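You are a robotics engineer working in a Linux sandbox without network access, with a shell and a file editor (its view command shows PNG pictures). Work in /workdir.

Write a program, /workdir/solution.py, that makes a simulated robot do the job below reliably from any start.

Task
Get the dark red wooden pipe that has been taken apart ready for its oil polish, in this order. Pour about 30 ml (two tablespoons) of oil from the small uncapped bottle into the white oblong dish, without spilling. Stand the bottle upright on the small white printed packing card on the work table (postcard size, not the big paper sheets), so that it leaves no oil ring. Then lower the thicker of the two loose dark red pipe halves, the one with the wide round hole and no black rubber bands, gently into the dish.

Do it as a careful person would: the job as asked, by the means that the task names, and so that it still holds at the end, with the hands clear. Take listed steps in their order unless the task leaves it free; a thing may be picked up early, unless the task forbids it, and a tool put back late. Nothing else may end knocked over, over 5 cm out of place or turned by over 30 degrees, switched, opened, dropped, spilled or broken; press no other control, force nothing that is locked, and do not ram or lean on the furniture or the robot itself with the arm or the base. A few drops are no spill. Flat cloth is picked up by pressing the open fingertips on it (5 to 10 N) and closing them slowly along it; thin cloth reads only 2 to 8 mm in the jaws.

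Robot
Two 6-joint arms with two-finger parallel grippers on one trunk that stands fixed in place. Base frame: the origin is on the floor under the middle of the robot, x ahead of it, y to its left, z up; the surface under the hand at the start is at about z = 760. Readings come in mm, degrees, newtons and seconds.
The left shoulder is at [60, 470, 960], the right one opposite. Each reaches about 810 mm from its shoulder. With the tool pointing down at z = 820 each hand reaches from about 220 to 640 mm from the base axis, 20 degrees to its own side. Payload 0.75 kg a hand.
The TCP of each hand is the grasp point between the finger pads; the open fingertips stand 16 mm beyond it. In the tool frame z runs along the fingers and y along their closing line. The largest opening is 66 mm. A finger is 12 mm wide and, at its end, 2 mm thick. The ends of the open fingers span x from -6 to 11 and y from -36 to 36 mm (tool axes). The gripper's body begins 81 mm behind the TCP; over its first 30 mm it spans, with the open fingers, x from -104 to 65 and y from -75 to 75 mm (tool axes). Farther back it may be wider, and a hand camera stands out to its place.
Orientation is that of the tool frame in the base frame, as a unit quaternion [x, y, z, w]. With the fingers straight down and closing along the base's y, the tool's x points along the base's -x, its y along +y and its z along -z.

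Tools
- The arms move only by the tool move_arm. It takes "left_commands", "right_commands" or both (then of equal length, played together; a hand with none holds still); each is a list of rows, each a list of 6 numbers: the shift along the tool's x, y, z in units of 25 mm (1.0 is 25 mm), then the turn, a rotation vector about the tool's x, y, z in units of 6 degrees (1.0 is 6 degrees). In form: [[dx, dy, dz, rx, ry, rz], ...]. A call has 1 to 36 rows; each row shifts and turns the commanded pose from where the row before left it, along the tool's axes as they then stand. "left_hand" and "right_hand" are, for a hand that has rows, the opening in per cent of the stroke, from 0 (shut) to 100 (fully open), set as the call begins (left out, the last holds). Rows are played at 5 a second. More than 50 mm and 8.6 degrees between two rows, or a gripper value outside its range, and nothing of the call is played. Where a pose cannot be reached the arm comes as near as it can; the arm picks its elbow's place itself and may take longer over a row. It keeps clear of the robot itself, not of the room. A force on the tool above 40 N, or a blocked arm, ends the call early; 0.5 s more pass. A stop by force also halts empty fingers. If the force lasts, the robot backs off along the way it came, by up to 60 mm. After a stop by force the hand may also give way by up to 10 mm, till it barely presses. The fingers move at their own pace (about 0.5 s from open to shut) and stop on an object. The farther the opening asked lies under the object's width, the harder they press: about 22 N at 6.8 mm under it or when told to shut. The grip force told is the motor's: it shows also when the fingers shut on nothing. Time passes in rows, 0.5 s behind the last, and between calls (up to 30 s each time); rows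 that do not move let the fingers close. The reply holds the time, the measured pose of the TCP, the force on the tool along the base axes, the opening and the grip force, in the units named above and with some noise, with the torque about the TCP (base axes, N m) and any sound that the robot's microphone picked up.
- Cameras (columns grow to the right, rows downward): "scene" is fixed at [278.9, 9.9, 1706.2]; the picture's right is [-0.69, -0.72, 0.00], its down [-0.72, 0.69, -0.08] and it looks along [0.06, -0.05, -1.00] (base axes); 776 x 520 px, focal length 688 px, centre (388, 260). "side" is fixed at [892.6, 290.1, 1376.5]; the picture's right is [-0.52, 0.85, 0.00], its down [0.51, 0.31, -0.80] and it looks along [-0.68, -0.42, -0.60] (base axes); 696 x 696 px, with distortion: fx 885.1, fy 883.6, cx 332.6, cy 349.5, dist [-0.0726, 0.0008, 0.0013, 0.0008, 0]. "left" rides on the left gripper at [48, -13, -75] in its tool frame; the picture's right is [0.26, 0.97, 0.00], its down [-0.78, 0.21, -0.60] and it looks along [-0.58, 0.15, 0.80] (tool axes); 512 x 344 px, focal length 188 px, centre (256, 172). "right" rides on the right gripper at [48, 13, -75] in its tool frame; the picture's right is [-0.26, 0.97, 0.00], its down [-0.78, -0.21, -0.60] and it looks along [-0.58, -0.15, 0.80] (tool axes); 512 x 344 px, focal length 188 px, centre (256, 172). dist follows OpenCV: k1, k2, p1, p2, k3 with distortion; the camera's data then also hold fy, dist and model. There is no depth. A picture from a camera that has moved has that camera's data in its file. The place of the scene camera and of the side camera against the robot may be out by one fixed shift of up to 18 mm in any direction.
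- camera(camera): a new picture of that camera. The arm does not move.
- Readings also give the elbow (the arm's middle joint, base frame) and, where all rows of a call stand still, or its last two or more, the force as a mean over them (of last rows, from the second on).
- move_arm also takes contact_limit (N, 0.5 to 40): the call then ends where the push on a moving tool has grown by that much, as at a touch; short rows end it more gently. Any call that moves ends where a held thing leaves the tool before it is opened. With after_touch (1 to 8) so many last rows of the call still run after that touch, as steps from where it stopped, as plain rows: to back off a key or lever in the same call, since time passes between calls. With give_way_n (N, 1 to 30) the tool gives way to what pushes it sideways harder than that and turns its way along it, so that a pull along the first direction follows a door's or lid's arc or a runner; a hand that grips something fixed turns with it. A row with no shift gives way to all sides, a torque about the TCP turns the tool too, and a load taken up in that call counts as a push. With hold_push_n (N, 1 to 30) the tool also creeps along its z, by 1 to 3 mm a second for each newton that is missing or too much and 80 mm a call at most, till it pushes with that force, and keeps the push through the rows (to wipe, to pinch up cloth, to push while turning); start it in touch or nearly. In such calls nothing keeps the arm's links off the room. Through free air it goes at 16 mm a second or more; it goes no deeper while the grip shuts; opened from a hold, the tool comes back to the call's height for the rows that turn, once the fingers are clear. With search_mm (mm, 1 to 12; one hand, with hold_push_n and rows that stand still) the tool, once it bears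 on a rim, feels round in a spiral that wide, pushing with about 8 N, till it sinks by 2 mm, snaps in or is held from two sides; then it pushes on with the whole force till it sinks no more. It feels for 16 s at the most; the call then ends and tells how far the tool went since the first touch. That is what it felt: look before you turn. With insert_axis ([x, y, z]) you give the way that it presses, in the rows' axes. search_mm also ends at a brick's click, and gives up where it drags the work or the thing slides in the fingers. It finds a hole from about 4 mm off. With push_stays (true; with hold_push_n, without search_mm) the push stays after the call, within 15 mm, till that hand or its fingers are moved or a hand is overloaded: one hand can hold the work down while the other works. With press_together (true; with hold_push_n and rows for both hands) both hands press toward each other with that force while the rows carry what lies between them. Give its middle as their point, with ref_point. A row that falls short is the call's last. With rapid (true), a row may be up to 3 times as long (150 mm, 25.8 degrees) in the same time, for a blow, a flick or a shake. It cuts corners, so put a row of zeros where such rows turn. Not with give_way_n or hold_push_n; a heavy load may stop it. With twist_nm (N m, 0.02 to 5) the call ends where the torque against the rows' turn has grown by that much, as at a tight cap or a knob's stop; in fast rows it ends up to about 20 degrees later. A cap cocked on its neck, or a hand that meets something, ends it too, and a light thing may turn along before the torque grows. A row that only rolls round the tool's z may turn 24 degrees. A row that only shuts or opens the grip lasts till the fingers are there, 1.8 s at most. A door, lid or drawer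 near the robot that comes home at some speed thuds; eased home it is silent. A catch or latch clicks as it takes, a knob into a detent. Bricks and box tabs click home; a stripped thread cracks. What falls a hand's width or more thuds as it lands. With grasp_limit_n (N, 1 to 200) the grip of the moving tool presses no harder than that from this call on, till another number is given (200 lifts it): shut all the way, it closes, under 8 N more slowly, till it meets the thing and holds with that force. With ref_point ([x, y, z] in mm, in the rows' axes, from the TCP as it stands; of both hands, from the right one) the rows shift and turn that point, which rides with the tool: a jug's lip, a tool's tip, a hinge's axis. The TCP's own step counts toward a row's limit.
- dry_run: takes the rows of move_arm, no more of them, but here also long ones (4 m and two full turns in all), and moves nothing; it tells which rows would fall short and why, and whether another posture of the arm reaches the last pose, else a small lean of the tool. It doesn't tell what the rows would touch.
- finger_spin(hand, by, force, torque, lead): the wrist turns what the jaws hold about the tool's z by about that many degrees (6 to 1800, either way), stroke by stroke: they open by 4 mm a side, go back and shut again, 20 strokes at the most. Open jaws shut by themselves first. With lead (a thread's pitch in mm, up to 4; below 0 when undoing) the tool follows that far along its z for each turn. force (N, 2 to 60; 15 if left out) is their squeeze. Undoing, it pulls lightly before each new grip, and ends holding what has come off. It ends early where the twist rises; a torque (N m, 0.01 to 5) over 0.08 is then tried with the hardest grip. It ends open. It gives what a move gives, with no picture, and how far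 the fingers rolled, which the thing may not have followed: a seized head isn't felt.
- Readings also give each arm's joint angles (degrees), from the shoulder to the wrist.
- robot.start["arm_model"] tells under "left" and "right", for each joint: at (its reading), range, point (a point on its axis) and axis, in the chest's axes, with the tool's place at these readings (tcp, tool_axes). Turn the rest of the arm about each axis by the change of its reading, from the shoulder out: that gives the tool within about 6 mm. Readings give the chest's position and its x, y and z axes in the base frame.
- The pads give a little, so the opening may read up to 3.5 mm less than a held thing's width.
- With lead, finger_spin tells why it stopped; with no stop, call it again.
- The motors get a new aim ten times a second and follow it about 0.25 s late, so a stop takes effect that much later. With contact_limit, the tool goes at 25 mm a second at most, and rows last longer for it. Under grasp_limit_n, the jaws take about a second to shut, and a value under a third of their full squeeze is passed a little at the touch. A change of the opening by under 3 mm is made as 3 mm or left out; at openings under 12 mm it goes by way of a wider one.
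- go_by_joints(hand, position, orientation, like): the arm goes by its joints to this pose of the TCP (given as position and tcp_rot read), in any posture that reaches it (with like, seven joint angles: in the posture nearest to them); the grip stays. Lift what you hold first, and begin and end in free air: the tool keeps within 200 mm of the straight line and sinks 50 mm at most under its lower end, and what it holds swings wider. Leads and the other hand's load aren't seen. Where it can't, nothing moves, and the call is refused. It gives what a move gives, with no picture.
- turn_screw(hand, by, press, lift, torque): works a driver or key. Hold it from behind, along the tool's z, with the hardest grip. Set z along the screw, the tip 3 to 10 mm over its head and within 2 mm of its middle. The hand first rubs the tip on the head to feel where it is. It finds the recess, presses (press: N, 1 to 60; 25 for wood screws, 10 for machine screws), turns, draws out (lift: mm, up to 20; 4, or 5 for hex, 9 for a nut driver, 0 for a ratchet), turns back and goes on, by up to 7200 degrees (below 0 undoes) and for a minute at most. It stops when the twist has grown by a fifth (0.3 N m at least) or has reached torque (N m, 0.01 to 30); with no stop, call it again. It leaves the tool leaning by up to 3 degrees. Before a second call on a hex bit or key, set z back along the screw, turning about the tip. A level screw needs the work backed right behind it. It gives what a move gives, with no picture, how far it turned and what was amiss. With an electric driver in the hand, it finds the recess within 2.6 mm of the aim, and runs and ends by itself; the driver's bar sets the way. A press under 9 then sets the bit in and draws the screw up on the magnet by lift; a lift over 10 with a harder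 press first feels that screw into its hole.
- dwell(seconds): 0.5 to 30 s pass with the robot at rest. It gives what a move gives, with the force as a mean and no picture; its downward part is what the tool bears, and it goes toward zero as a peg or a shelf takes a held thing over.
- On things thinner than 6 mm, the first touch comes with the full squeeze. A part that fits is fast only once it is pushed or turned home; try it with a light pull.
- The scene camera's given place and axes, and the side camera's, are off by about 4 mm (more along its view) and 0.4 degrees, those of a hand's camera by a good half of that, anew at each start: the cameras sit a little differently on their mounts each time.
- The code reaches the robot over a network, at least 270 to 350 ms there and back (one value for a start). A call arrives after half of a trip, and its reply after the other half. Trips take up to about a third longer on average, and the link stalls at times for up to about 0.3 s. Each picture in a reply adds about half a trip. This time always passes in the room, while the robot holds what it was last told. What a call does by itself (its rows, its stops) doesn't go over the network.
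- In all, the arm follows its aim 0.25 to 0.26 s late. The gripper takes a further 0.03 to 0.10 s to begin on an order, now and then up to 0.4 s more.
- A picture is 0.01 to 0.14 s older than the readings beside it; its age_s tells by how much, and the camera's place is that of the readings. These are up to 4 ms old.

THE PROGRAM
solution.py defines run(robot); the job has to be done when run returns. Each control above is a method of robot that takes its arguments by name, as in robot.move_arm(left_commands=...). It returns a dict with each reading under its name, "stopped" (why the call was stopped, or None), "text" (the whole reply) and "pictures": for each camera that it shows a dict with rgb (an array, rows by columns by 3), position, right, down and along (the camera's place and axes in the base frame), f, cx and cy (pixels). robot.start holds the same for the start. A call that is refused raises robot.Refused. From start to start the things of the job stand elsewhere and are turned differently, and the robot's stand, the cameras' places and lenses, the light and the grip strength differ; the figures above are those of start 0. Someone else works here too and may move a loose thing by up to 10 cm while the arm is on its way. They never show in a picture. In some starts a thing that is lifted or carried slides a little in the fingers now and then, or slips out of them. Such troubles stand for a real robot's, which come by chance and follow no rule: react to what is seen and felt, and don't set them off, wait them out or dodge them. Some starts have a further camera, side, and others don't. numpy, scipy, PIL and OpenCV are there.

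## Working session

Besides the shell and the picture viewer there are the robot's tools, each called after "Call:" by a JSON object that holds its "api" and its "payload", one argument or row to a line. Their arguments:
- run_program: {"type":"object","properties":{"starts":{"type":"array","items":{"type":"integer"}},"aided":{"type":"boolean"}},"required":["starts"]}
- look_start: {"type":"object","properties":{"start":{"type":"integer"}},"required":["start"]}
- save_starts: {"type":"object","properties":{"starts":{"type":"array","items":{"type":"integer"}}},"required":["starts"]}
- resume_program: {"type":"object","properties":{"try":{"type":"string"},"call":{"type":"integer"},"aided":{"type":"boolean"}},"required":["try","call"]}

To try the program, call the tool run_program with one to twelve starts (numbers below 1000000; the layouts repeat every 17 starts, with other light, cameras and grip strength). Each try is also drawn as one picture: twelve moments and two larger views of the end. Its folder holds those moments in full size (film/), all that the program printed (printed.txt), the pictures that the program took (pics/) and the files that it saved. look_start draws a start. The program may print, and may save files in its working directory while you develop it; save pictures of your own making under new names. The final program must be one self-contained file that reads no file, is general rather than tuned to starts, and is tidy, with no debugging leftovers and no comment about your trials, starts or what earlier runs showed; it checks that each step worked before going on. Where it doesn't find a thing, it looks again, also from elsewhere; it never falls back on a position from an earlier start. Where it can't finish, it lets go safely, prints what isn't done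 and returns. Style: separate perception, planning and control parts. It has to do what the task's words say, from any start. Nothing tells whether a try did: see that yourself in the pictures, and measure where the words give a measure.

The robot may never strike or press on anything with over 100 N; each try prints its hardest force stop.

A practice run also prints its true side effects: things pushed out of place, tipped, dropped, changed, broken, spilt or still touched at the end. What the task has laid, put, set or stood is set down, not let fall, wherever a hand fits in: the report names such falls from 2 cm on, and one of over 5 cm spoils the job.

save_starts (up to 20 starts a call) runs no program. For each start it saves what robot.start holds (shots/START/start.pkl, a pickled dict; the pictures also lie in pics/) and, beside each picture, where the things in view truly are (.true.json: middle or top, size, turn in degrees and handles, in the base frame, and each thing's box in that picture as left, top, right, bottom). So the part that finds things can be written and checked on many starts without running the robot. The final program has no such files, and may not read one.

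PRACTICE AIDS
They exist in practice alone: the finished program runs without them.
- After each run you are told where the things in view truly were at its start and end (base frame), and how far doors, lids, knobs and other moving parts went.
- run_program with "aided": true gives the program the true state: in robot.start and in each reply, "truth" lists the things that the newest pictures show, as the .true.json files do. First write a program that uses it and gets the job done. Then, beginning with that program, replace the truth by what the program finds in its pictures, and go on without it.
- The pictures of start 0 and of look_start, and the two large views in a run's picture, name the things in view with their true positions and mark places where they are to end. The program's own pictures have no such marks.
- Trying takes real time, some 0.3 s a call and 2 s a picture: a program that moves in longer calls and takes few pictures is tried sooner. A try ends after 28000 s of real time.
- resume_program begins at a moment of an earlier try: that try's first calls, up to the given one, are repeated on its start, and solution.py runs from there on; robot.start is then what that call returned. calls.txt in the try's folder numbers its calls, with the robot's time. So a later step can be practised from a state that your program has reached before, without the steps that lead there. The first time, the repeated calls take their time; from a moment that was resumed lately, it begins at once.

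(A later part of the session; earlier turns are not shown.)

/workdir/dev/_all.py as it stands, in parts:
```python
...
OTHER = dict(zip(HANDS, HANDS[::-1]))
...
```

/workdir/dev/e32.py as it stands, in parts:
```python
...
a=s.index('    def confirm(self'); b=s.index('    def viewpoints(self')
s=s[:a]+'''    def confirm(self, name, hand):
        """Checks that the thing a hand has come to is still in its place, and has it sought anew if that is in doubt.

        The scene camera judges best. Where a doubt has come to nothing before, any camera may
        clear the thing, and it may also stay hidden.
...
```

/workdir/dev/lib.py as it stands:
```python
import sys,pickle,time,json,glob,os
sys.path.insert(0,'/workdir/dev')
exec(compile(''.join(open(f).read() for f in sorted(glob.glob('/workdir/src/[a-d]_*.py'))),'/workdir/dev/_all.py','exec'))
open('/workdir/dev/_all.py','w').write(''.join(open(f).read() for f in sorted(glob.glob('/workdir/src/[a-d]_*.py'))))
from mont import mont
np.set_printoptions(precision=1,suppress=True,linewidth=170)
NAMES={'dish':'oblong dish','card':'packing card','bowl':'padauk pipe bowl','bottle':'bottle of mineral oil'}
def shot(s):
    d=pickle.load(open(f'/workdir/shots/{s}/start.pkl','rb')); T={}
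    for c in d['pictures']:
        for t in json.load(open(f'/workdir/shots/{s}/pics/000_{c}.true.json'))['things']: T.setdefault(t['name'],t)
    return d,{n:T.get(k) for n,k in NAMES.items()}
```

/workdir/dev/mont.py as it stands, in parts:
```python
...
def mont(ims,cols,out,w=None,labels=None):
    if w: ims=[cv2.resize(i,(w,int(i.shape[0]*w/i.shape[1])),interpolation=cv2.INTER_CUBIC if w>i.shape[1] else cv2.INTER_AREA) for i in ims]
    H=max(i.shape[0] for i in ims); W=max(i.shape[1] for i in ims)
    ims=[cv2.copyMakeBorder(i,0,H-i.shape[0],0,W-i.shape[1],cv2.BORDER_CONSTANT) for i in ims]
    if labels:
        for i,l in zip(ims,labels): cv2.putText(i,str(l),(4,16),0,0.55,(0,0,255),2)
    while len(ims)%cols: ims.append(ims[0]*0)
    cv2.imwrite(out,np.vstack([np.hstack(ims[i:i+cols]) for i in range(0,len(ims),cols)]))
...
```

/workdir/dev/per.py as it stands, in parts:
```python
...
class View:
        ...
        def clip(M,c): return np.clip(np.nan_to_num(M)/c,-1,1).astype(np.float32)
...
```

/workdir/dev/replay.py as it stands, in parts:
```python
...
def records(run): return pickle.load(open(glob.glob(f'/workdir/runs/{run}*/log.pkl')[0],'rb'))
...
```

View /workdir/viz/a.png

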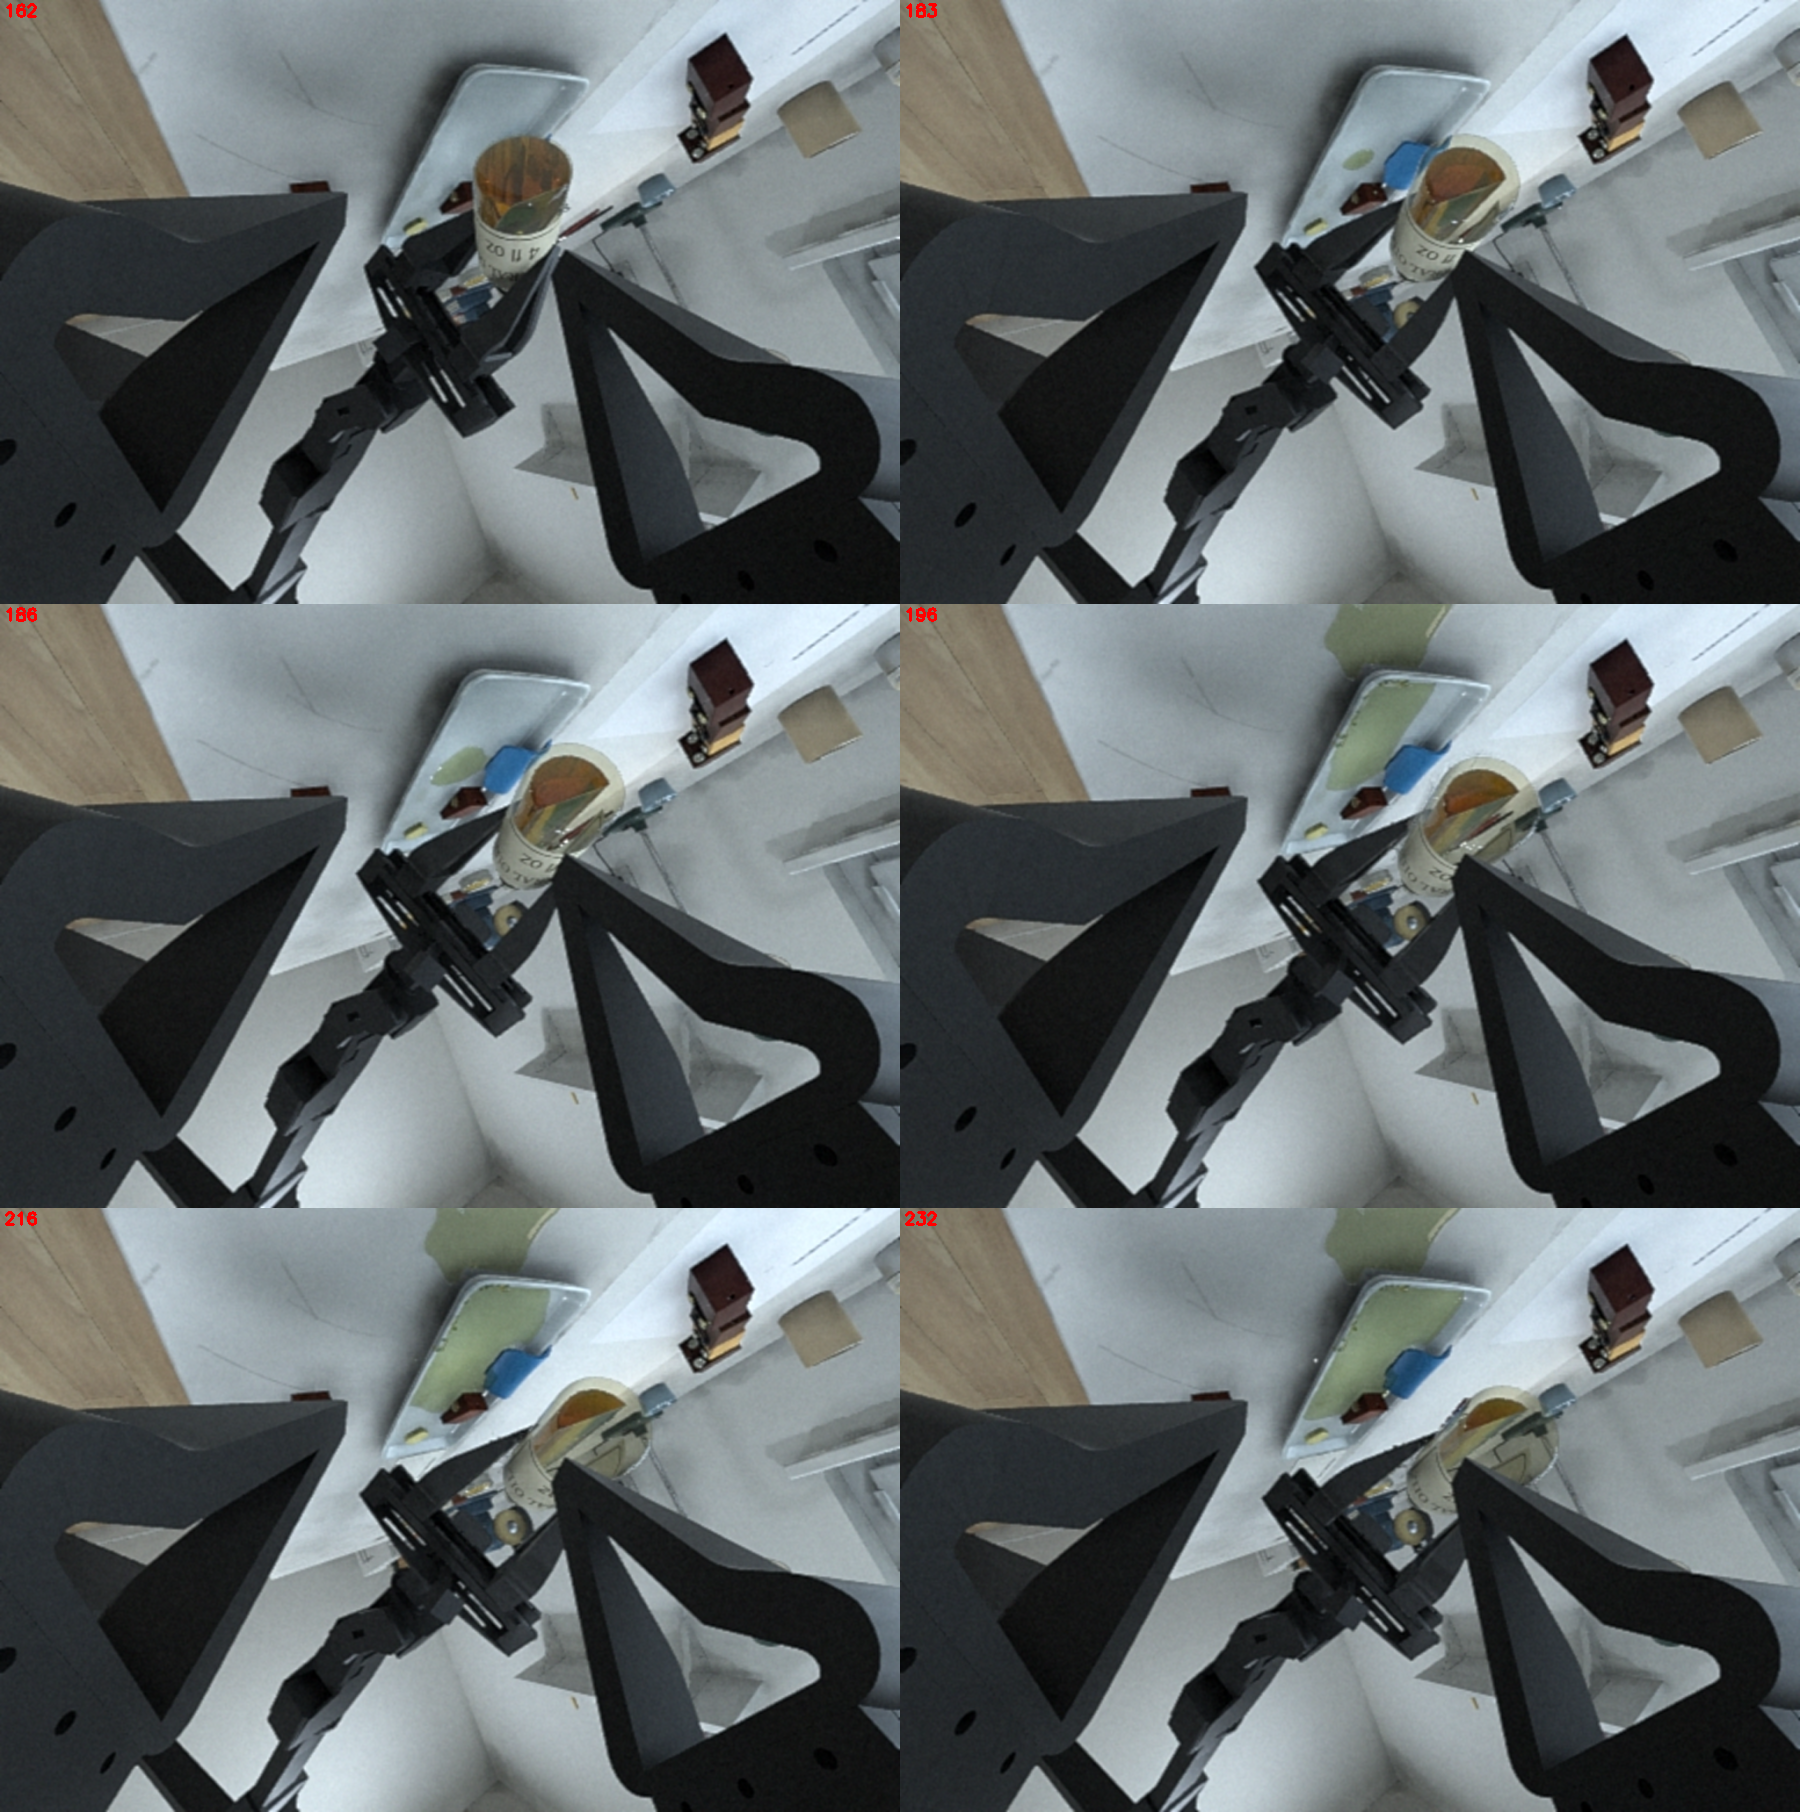

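```bash
cd /workdir/dev; cat > t40.py <<'E'
from replay import *
run=sys.argv[1]; box=list(map(int,sys.argv[2].split(','))); want=list(map(int,sys.argv[3:]))
st,rec=records(run)
ims=[]
for n in want:
    m,k,r=rec[n-1]; im=np.ascontiguousarray(r['pictures'][k['camera']]['rgb'][box[1]:box[3],box[0]:box[2],::-1])
    s=600/im.shape[1]
    ims.append(cv2.resize(im,None,fx=s,fy=s,interpolation=cv2.INTER_CUBIC))
mont(ims,3,'/workdir/viz/a.png',600,want)
E
python3 t40.py 018_start241 420,130,620,330 182 191 195 198 215 237; cp ../viz/a.png ../viz/b.png;  python3 t40.py 018_start241 190,0,400,250 183 189 192 196 199 202
```

```text
(no output)
```

View /workdir/viz/b.png

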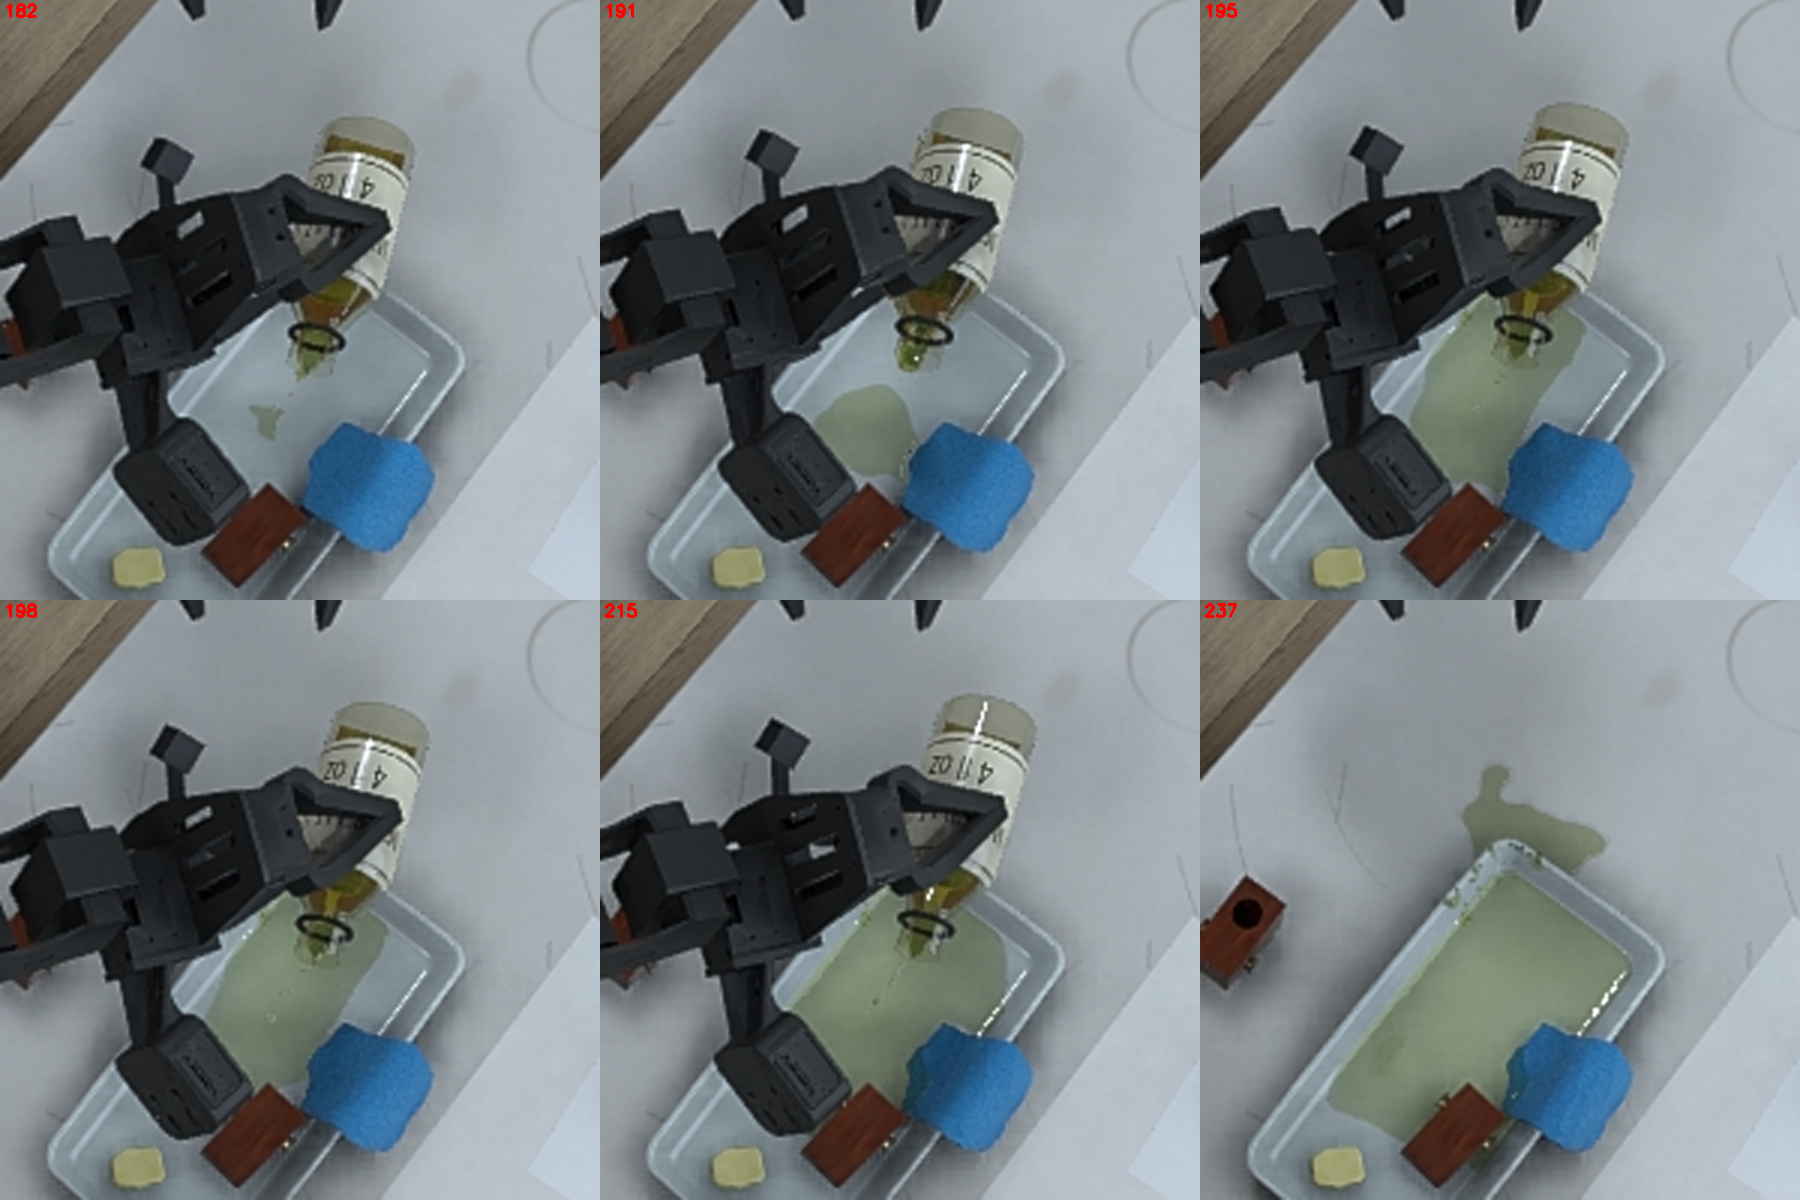

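View /workdir/viz/a.png

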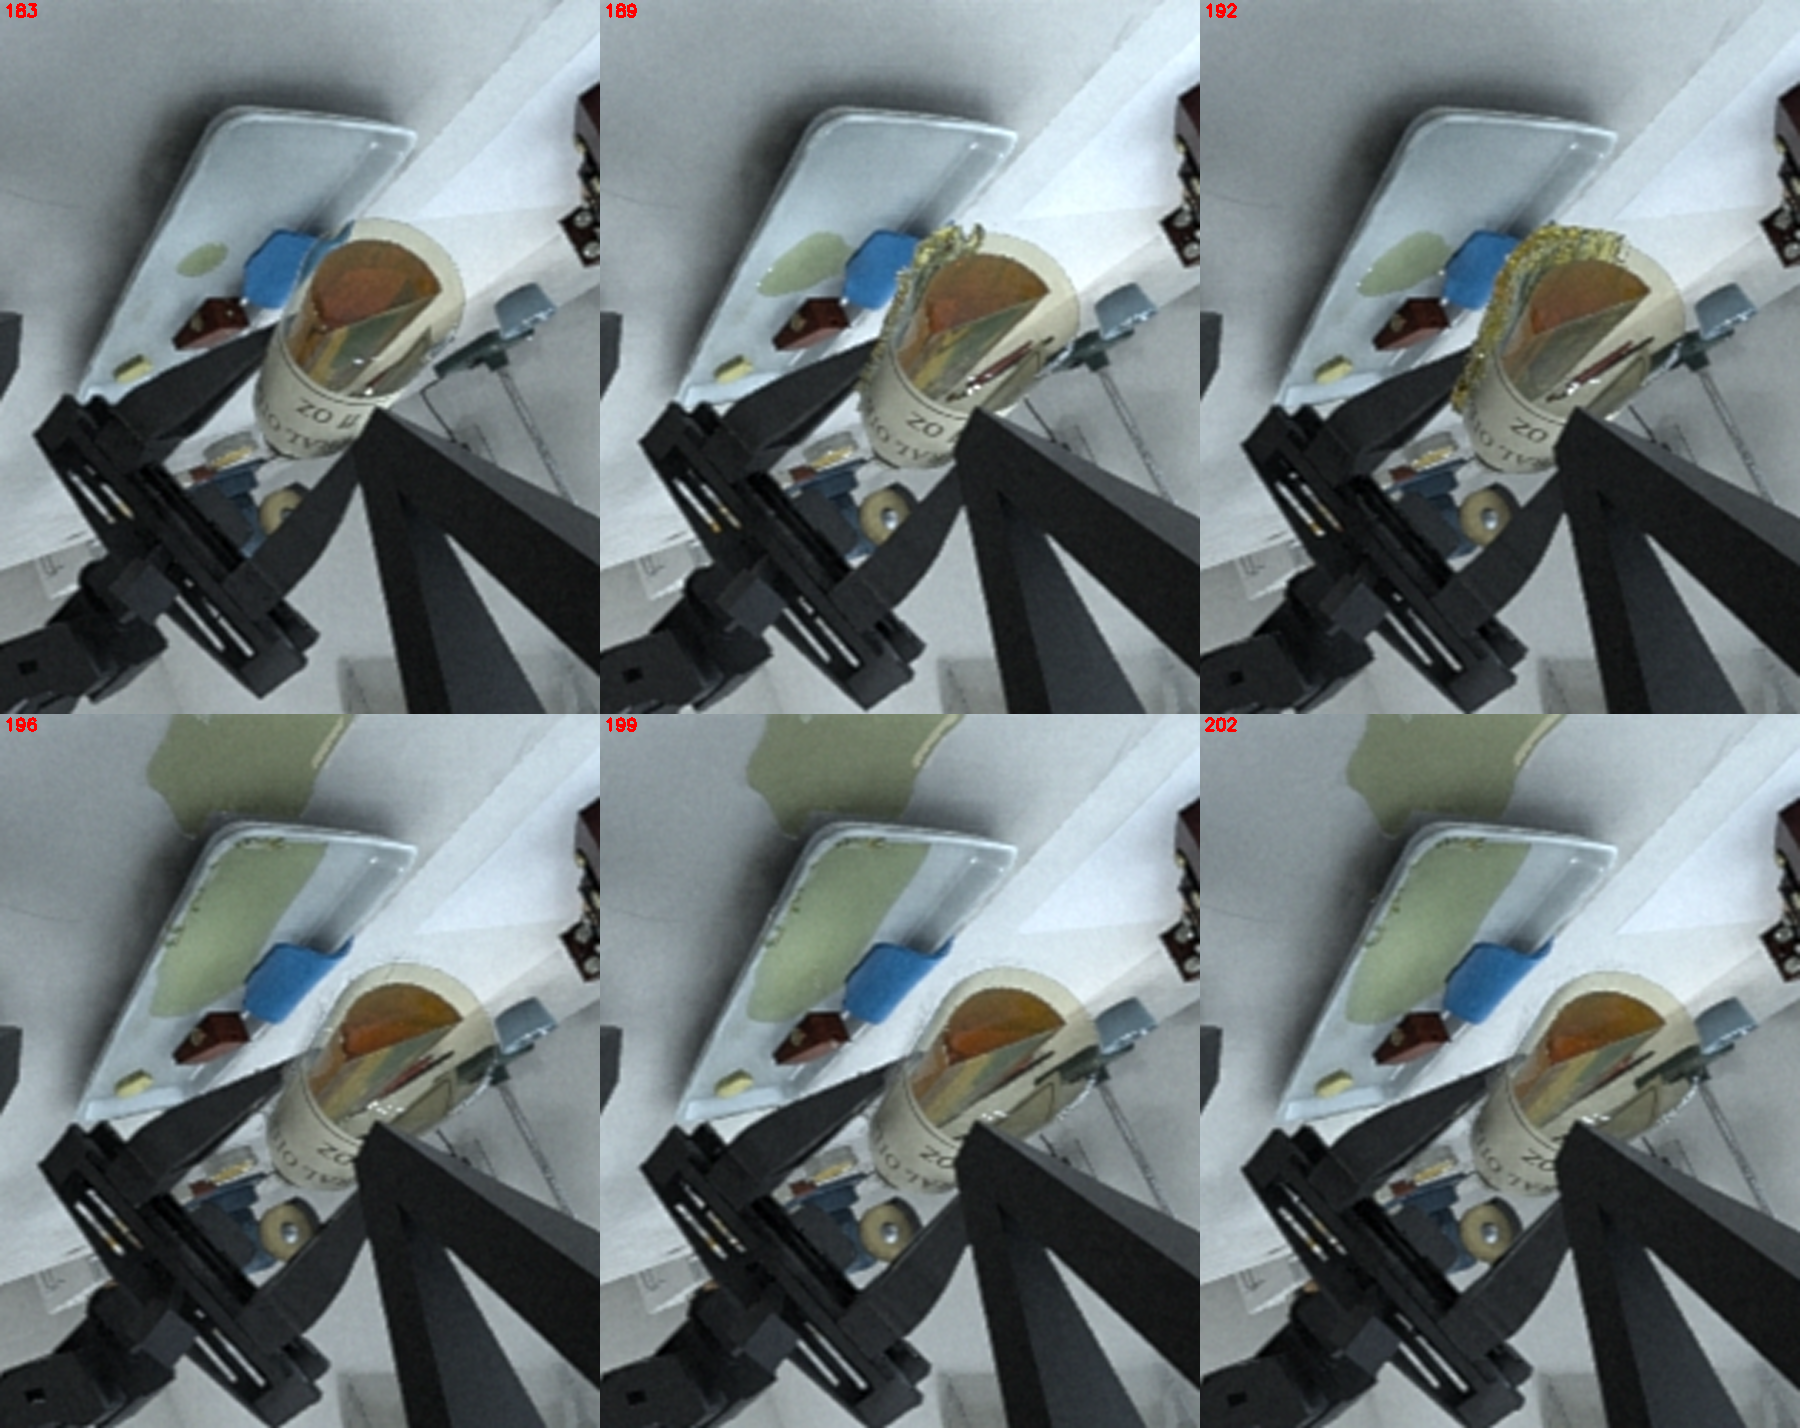

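```bash
cd /workdir/dev; cat dose.py; python3 dose.py 018 2>&1 | cut -c1-260; python3 dose.py 017 2>&1 | cut -c1-260
```

```text
import sys,re,glob
for run in sys.argv[1:]:
  for d in sorted(glob.glob(f'/workdir/runs/{run}*')):
    out=[]; tilt=0
    for l in open(d+'/dbg.txt'):
        m=re.match(r'nudge: . t=([\d.]+).*tilt=([\d.]+)',l)
        if m: tilt=float(m[2]); new=True
        m=re.match(r'roll: t=([\d.]+) (\S+) -> (\S+) tilt=(\S+)',l)
        if m: out.append(f'| roll {m[2]}>{m[3]} {m[4]}d:'); tilt=0
        if l.startswith('follow:') and 't=' in l: tilt=-1
        m=re.match(r'oil: \[\s*([\d.]+)\s+([\d.]+)\s*\] tint=(.*)',l)
        if m:
            last=m[3]
            if float(m[1])>.25: out.append((f'{tilt:.1f}d:' if tilt>0 else 'up:' if tilt<0 else '')+f'{float(m[1]):.1f}'+(f'-{float(m[2]):.0f}' if float(m[2])-float(m[1])>1.5 else '')); tilt=0
    print(d.split('/')[-1],' '.join(out),re.sub('_+',' ',last))
018_start238 83.9d:1.8 5.7 7.7 7.5 | roll -2.97>3.20 86.4d: 15.4 18.5 19.0 | roll -2.48>2.12 88.2d: 20.4 22.4 24.1 | roll -1.15>1.04 88.9d: 26.5 32.1 up:33.5 [ 8. 10.9 12. ] [ 6.2 10.6 12.5]
018_start241 83.7d:1.0 4.6 4.7 4.7 | roll 3.12>3.14 86.7d: 16.6 18.1 18.3 | roll 1.22>1.29 87.7d: 19.4 21.1 22.7 | roll 1.65>1.55 89.1d: 25.5 26.8 27.2 | roll 0.46>0.89 89.7d: 27.4 27.6 27.8 up:28.2 [ 0.2 19.7 21. ] [ 1.3 22.1 24.4]
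018_start242 85.8d:2.7 7.6 9.3 12.0 | roll 2.72>2.90 88.4d: 16.8 18.6-28 19.1-28 | roll 1.20>1.18 89.5d: 19.1-28 18.0-28 18.0-28 | roll 0.34>0.00 89.5d: 17.6-28 17.6-28 17.6-28 | roll 0.26>0.09 89.7d: 17.5-28 17.5-28 17.6-28 up:28.4 [ 0.9 20.6 22.8] [ 3.5 24. 
018_start244 84.2d:2.4 6.0 7.9 11.6-14 | roll 2.79>2.99 86.7d: 15.3 18.6-30 18.0-31 | roll 1.26>0.91 87.4d: 18.4-32 18.3-32 16.1-32 | roll 0.41>0.99 88.1d: 16.4-32 16.3-32 15.7-32 up:27.0 [ 0.1 20.5 22.2] [ 1.7 22.9 25.1]
018_start246 81.9d:1.3 6.2 7.6 8.2 | roll 2.89>3.00 84.7d: 15.3 18.0 19.7 | roll 2.03>2.08 86.5d: 21.3-27 21.4-27 21.7-27 | roll 0.42>0.54 86.9d: 20.3-28 21.1-28 26.7-29 up:29.7 [ 0.4 20. 21.6] [ 4.4 23.9 26.2]
018_start247 86.2d:4.2 9.4 11.1 11.4 | roll -2.84>2.85 88.5d: 17.5 19.9 22.0 | roll -1.70>1.80 89.8d: 23.9 25.4 26.3 | roll -0.64>0.50 90.3d: 27.4 28.5 29.2 up:30.3 [15.5 20.5 22.9] [ 0.4 21.4 23.8]
018_start248 86.1d:2.0 6.4 9.4 10.5 | roll -3.19>3.03 88.4d: 15.8 18.1 19.8 | roll -2.39>2.25 90.0d: 21.7 22.6 23.3 | roll -1.14>1.62 91.2d: 24.2 34.5 up:35.2 [ 7.2 11.1 12.9] [ 8.4 12.2 13.3]
018_start249 88.5d:3.1 10.0 13.3 14.9 | roll -2.00>1.82 90.1d: 16.6 18.1 18.5 | roll -2.41>2.64 92.2d: 20.2 22.5 25.3 | roll -0.87>0.81 92.7d: 26.8 27.7 28.2 up:30.0 [ 1.7 20.3 22.2] [ 0.4 21.5 24.3]
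018_start250 86.1d:4.9 11.5 14.1 15.1 | roll -2.16>2.18 87.6d: 18.1 19.8 21.0 | roll -2.19>2.19 89.2d: 22.9 24.3 25.9 | roll -0.85>0.66 89.8d: 27.3 27.9 28.2 up:29.3 [ 0.3 19.6 21.5] [ 0.6 21.1 24.3]
018_start251 81.8d:0.6 84.4d:5.9 12.4 15.4 16.3 | roll 1.77>2.02 85.7d: 18.2 19.9 20.4 | roll 2.19>1.72 87.1d: 21.8 23.2 24.3 | roll 1.06>1.41 88.1d: 25.7 34.5 up:34.4 [ 8.4 11.4 12.1] [ 8.9 12.1 13.6]
018_start254 82.3d:0.4 84.0d:4.7 8.7 10.6 10.7 | roll 2.90>2.92 86.4d: 16.7 20.2 22.4 | roll 1.61>1.70 87.7d: 24.9 28.3 29.3 up:31.5 [ 1.6 18.5 20.8] [ 2.7 21.8 23.7]
018_start256 84.0d:0.8 85.9d:6.3 12.4 14.6 15.9 | roll -1.66>1.85 87.6d: 19.2 22.8 25.1 | roll -0.90>1.01 88.4d: 27.2 28.7 29.4 up:30.1 [ 0.4 18.1 20.3] [ 1.1 19. 20.8]
017_start221 83.9d:0.7 85.9d:4.7 11.1 14.6 15.2 | roll -1.92>1.84 87.5d: 18.6 20.2 21.1 | roll -1.93>2.25 89.3d: 22.2 24.2 26.5 | roll -0.58>0.74 89.5d: 28.6 29.6 30.5 up:31.7 [ 0.5 20.6 22.2] [ 1.8 23.5 25.6]
017_start222 84.1d:2.5 7.9 11.2 11.8 | roll -2.71>2.17 86.2d: 15.7 19.0 20.5 | roll -2.04>2.52 88.4d: 24.3 29.7 32.9 up:34.2 [ 8.1 10.7 11.4] [ 7.8 10.7 12.1]
017_start223 82.2d:3.0 7.6 9.2 9.9 | roll 2.92>2.91 84.1d: 15.1 18.3 19.9 | roll 2.24>2.18 86.2d: 23.7 27.4 29.1 up:32.1 [ 1.2 19.6 21.1] [10.4 21.7 23.2]
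017_start226 80.1d:0.4 81.6d:3.1 6.1 7.6 7.8 | roll 2.91>3.26 84.2d: 14.4 17.7 18.3 | roll 0.99>0.93 84.9d: 18.9 19.8-29 20.1-29 | roll 1.57>1.63 86.0d: 20.4-29 20.0-29 20.0-29 up:27.1 [ 0.5 20.3 22.7] [ 4.8 25.8 28.4]
017_start228 84.2d:0.7 85.7d:4.2 8.6 9.6 10.7 | roll 2.94>2.77 88.3d: 16.4 19.7 22.4 | roll 1.52>1.57 89.5d: 24.7 27.4 29.6 up:31.4 [ 0.4 17. 19.2] [ 4.2 18.8 22.5]
017_start230 84.1d:2.0 7.6 8.8 8.9 | roll -2.92>2.79 86.6d: 16.6 19.1 20.5 | roll -2.07>1.99 88.1d: 23.1 24.8 26.1 | roll -0.70>0.91 89.0d: 33.5 up:34.2 [ 7.6 11.1 12.4] [ 7.2 11.6 12.4]
017_start231 84.1d:4.2 10.8 13.5 13.9 | roll -2.22>2.26 86.1d: 17.0 19.7 21.8 | roll -1.73>1.90 87.6d: 22.9 23.9 24.8 | roll -0.64>0.81 88.0d: 25.6 26.7 28.1 up:30.9 [16.1 21.5 23.9] [ 0.8 22.7 25.3]
017_start232 86.3d:5.1 11.8 14.7 15.2 | roll -1.92>2.00 88.0d: 17.2 19.0 19.9 | roll -2.19>2.11 89.5d: 21.1 23.5 25.7 | roll -0.78>0.84 90.3d: 26.7 28.7 33.7 up:33.8 [ 6.9 10.5 11.8] [ 7.3 11.3 12.2]
017_start234 84.1d:2.6 6.6 8.2 8.6 | roll 3.32>3.20 86.3d: 15.1 18.2 19.4 | roll 2.59>2.81 88.1d: 21.2 23.1 24.6 | roll 1.09>1.09 89.1d: 26.1 27.0 27.8 up:33.6 [ 6.6 10.4 12.1] [ 9.4 12.1 13.9]
017_start235 87.9d:2.4 7.4 9.2 11.3 | roll -2.89>2.53 90.2d: 15.8 17.9 18.7 | roll -1.07>1.06 90.9d: 19.5 20.4 20.6 | roll -2.05>2.28 92.9d: 21.6 24.6 26.4 | roll -0.61>0.75 93.5d: 27.9 34.1 up:34.3 [ 8.1 10.7 11.4] [ 7.1 10.8 12. ]
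017_start236 84.4d:4.0 9.2 10.8 11.1 | roll -2.92>2.92 87.0d: 17.1 21.9 25.2 | roll -0.94>0.88 87.8d: 27.8 29.8 31.4 up:33.2 [ 4.6 19.2 22.1] [11.9 20.5 23.3]
017_start237 85.9d:3.0 7.2 8.3 8.6 | roll 2.93>3.10 88.4d: 15.7 19.5 21.1 | roll 1.86>1.65 89.6d: 22.9 26.8 28.9 up:32.2 [ 0.5 18.1 19.7] [ 7.3 20.7 22.6]
```

```bash
cd /workdir/dev; cat replay.py; cat tail.py
```

```text
"""replay a recorded run; draws the fit of the pictures whose call numbers are given"""
from lib import *
import lib
exec(open('/workdir/dev/tail.py').read().split('def run(robot)')[0])
class End(BaseException): pass
class Fake:
    class Refused(Exception): pass
    def __init__(s,run,stop=1e9):
        s.start,s.rec=pickle.load(open(glob.glob(f'/workdir/runs/{run}*/log.pkl')[0],'rb')); s.log=[]; s.stop=stop
    def __getattr__(s,n):
        def f(**k):
            if len(s.log)>=min(s.stop,len(s.rec)): raise End()
            m,kk,r=s.rec[len(s.log)]
            if m!=n or k.get('camera')!=kk.get('camera'): print('DIVERGED at',len(s.log)+1,n,k.get('camera'),'vs',m,kk.get('camera')); raise End()
            s.log.append(0); return r
        return f
def overlay(w,pic,rgb,z=2,names=None):
    im=cv2.resize(np.ascontiguousarray(rgb[:,:,::-1]),None,fx=z,fy=z,interpolation=cv2.INTER_CUBIC); eye=w.eye(pic)
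    for n in names or SHAPES:
        if not w.knows(n): continue
        pose=w.pose(n); hid=pic.shadow(eye,w.screens(pic.camera,n))
        for e in SHAPES[n](pose.inverse().apply(eye.p)):
            e=e._replace(points=pose.apply(e.points),along=e.along@pose.R.T,outward=e.outward@pose.R.T); px=pic.project(eye,e.points)
            nr,sc,s,pl=pic.edge_peaks(eye,e,3); ok=((s>.25)&(np.abs(pl)<1.3*np.maximum(1,.7*sc)[:,None])).any(1)
            for u,g,h in zip(px,ok,pic.sample(hid,px)):
                if h==h: cv2.circle(im,tuple(np.rint((u+.5)*z*8-4).astype(int)),9,(255,120,0) if h>.5 else (0,200,0) if g else (0,0,255),-1,cv2.LINE_AA,3)
    return im
def records(run): return pickle.load(open(glob.glob(f'/workdir/runs/{run}*/log.pkl')[0],'rb'))
if __name__=='__main__':
    want=list(map(int,sys.argv[2:])); f=Fake(sys.argv[1],max(want)); ims={}
    instrument(open('/tmp/replay.txt','w')); old=World.observe
    def observe(s,p,names,**k):
        r=old(s,p,names,**k)
        if getattr(p,'n',0) in want: ims[p.n]=overlay(s,p,f.rec[p.n-1][2]['pictures'][p.camera]['rgb'])
        return r
    World.observe=observe
    try: Job(f).do()
    except End: pass
    mont(list(ims.values()),2,'/workdir/viz/a.png',900,list(ims))


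# ---- dev recorder
import pickle as _pk, time as _tm, traceback as _tb, sys as _sys
_run=run
class _Rec:
    def __init__(s,robot): s.r=robot; s.start=robot.start; s.Refused=robot.Refused; s.log=[]
    def __getattr__(s,n):
        def f(**k):
            r=getattr(s.r,n)(**k); s.log.append((n,k,dict(r))); return r
        return f
def instrument(out):
    np.set_printoptions(precision=1,suppress=True,linewidth=200)
    def wrap(cls,name,fmt):
        old=getattr(cls,name)
        def new(s,*a,**k):
            t0=_tm.process_time(); r=old(s,*a,**k); txt=fmt(s,r,*a,**k)
            if txt: print(f'{name}: {txt}'+(f' [{_tm.process_time()-t0:.1f}s]' if _tm.process_time()-t0>1.5 else ''),file=out,flush=True)
            return r
        setattr(cls,name,new)
    def err(w,h,T):
        e=w.tool(h).to(T); return f"{h[0]} t={w.reading['t']} p={w.tool(h).p-[0,0,760]} lack={e[:3]} {np.linalg.norm(e[3:])/DEG:.1f}d q={np.degrees(w.joints(h)).round()} F={w.reading[h+'_contact_force']} w={w.opening(h)}"
    wrap(Arms,'follow',lambda s,r,h,way,p:f'{len(way)} '+err(s.world,h,s.chains[h].pose(way[-1])))
    wrap(Arms,'nudge',lambda s,r,h,T,*a:err(s.world,h,T)+(f" tilt={np.degrees(np.arccos(s.world.pose('bottle').R[2,2])):.1f}" if s.world.load(h)=='bottle' else ''))
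    wrap(Arms,'grip',lambda s,r,h,o:f"{h} {o} w={s.world.opening(h)} g={s.world.reading[h+'_grip_force']}")
    def obs(s,r,p,names,**k):
        if all(n in s.held for n in names): return ''
        return f"#{getattr(p,'n','')} {p.camera} "+' '.join(n+{True:'+',False:'X',None:'.'}[v]+(str(s.pose(n).p[:2]) if v else '') for n,v in r.items())+(f' off={np.degrees(s.joint_errors(p.camera))}' if p.camera in HANDS else '')+f' z={s.table:.1f}'
    wrap(World,'observe',obs)
    wrap(World,'follow',lambda s,r,p,n:f"#{getattr(p,'n','')} {n} {r} slide={s.x[s.slot[n+' in hand']][:3]} {np.degrees(s.x[s.slot[n+' in hand']][3:])}")
    wrap(World,'discover',lambda s,r,p,n,*a:f'{n} {p.camera} {r}')
    wrap(DishFloor,'oil',lambda s,r,*a:f'{r} tint='+' '.join(f"{np.nan_to_num(np.nanpercentile(np.append(s.tints(p)-s.dry.get(p.camera,0),0),[10,50,90]))*100}".replace(' ','_') for p in a[0]))
    wrap(Arms,'roll',lambda s,r,h,a:f"t={s.world.reading['t']} {a/DEG:.2f} -> {np.linalg.norm(r)/DEG:.2f} tilt={np.degrees(np.arccos(s.world.pose('bottle').R[2,2])):.1f}")
    wrap(Planner,'pour',lambda s,r,*a:f'{r.spot} side {r.side} pitch {r.pitch/DEG:.0f} h {r.height}')
    wrap(Planner,'watch',lambda s,r,*a:f'{r and r.p}')
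    wrap(Planner,'bottle_grip',lambda s,r:f'{r.hand} pitch {np.degrees(np.arcsin(-r.tool.R[2,2])):.0f} gap {s.approach_gap("bottle",r):.0f}')
    wrap(Planner,'bowl_grip',lambda s,r,f:f'{r.hand} z {r.tool.R[:,2]*10} gap {s.approach_gap("bowl",r):.0f}')
    old=Job.picture
    def picture(s,c):
        p=old(s,c); p.n=len(s.robot.log); return p
    Job.picture=picture
def run(robot):
    r=_Rec(robot); out=open('dbg.txt','w'); instrument(out)
    try: _run(r)
    except Exception: _tb.print_exc(file=out); print(_tb.format_exc()[-600:])
    finally:
        _pk.dump((dict(robot.start),r.log),open('log.pkl','wb')); out.close()
```

```bash
cd /workdir/dev; cat > t41.py <<'E'
"""crops of the bottle in the watcher's picture just before each roll / the righting"""
from replay import *
ims=[];lab=[]
for run in sys.argv[2:]:
  for d in sorted(glob.glob(f'/workdir/runs/{run}*')):
    name=d.split('/')[-1]
    try: st,rec=records(name)
    except Exception: continue
    idx=[i for i in range(3,len(rec)-1) if rec[i][0]=='camera' and rec[i][1]['camera']!='scene' and rec[i-1][0]=='camera' and rec[i-2][0]=='dwell' and rec[i+1][0]=='move_arm']
    sel=idx[:1] if sys.argv[1]=='first' else idx[1:] if sys.argv[1]=='later' else idx
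    for i in sel:
        m,k,r=rec[i]; cam=k['camera']; P=r['pictures'][cam]; rd=rec[i-2][2]
        p=np.array(rd[OTHER[cam]+'_position'])-np.array(P['position'])
        u=P['cx']+P['f']*(p@P['right'])/(p@P['along']); v=P['cy']+P['f']*(p@P['down'])/(p@P['along'])
        h=int(P['f']*95/(p@P['along'])); im=cv2.copyMakeBorder(np.ascontiguousarray(P['rgb'][:,:,::-1]),400,400,400,400,0)
        u,v=int(np.clip(u,0,512))+400,int(np.clip(v,0,344))+400; h=min(abs(h),200)
        ims.append(cv2.resize(im[v-h:v+h,u-h:u+h],(300,300),interpolation=cv2.INTER_CUBIC)); lab.append(f'{name[-3:]} #{i+1}')
print(len(ims))
mont(ims,6,'/workdir/viz/a.png',300,lab)
E
python3 t41.py first 016 017 018
```

```text
36
```

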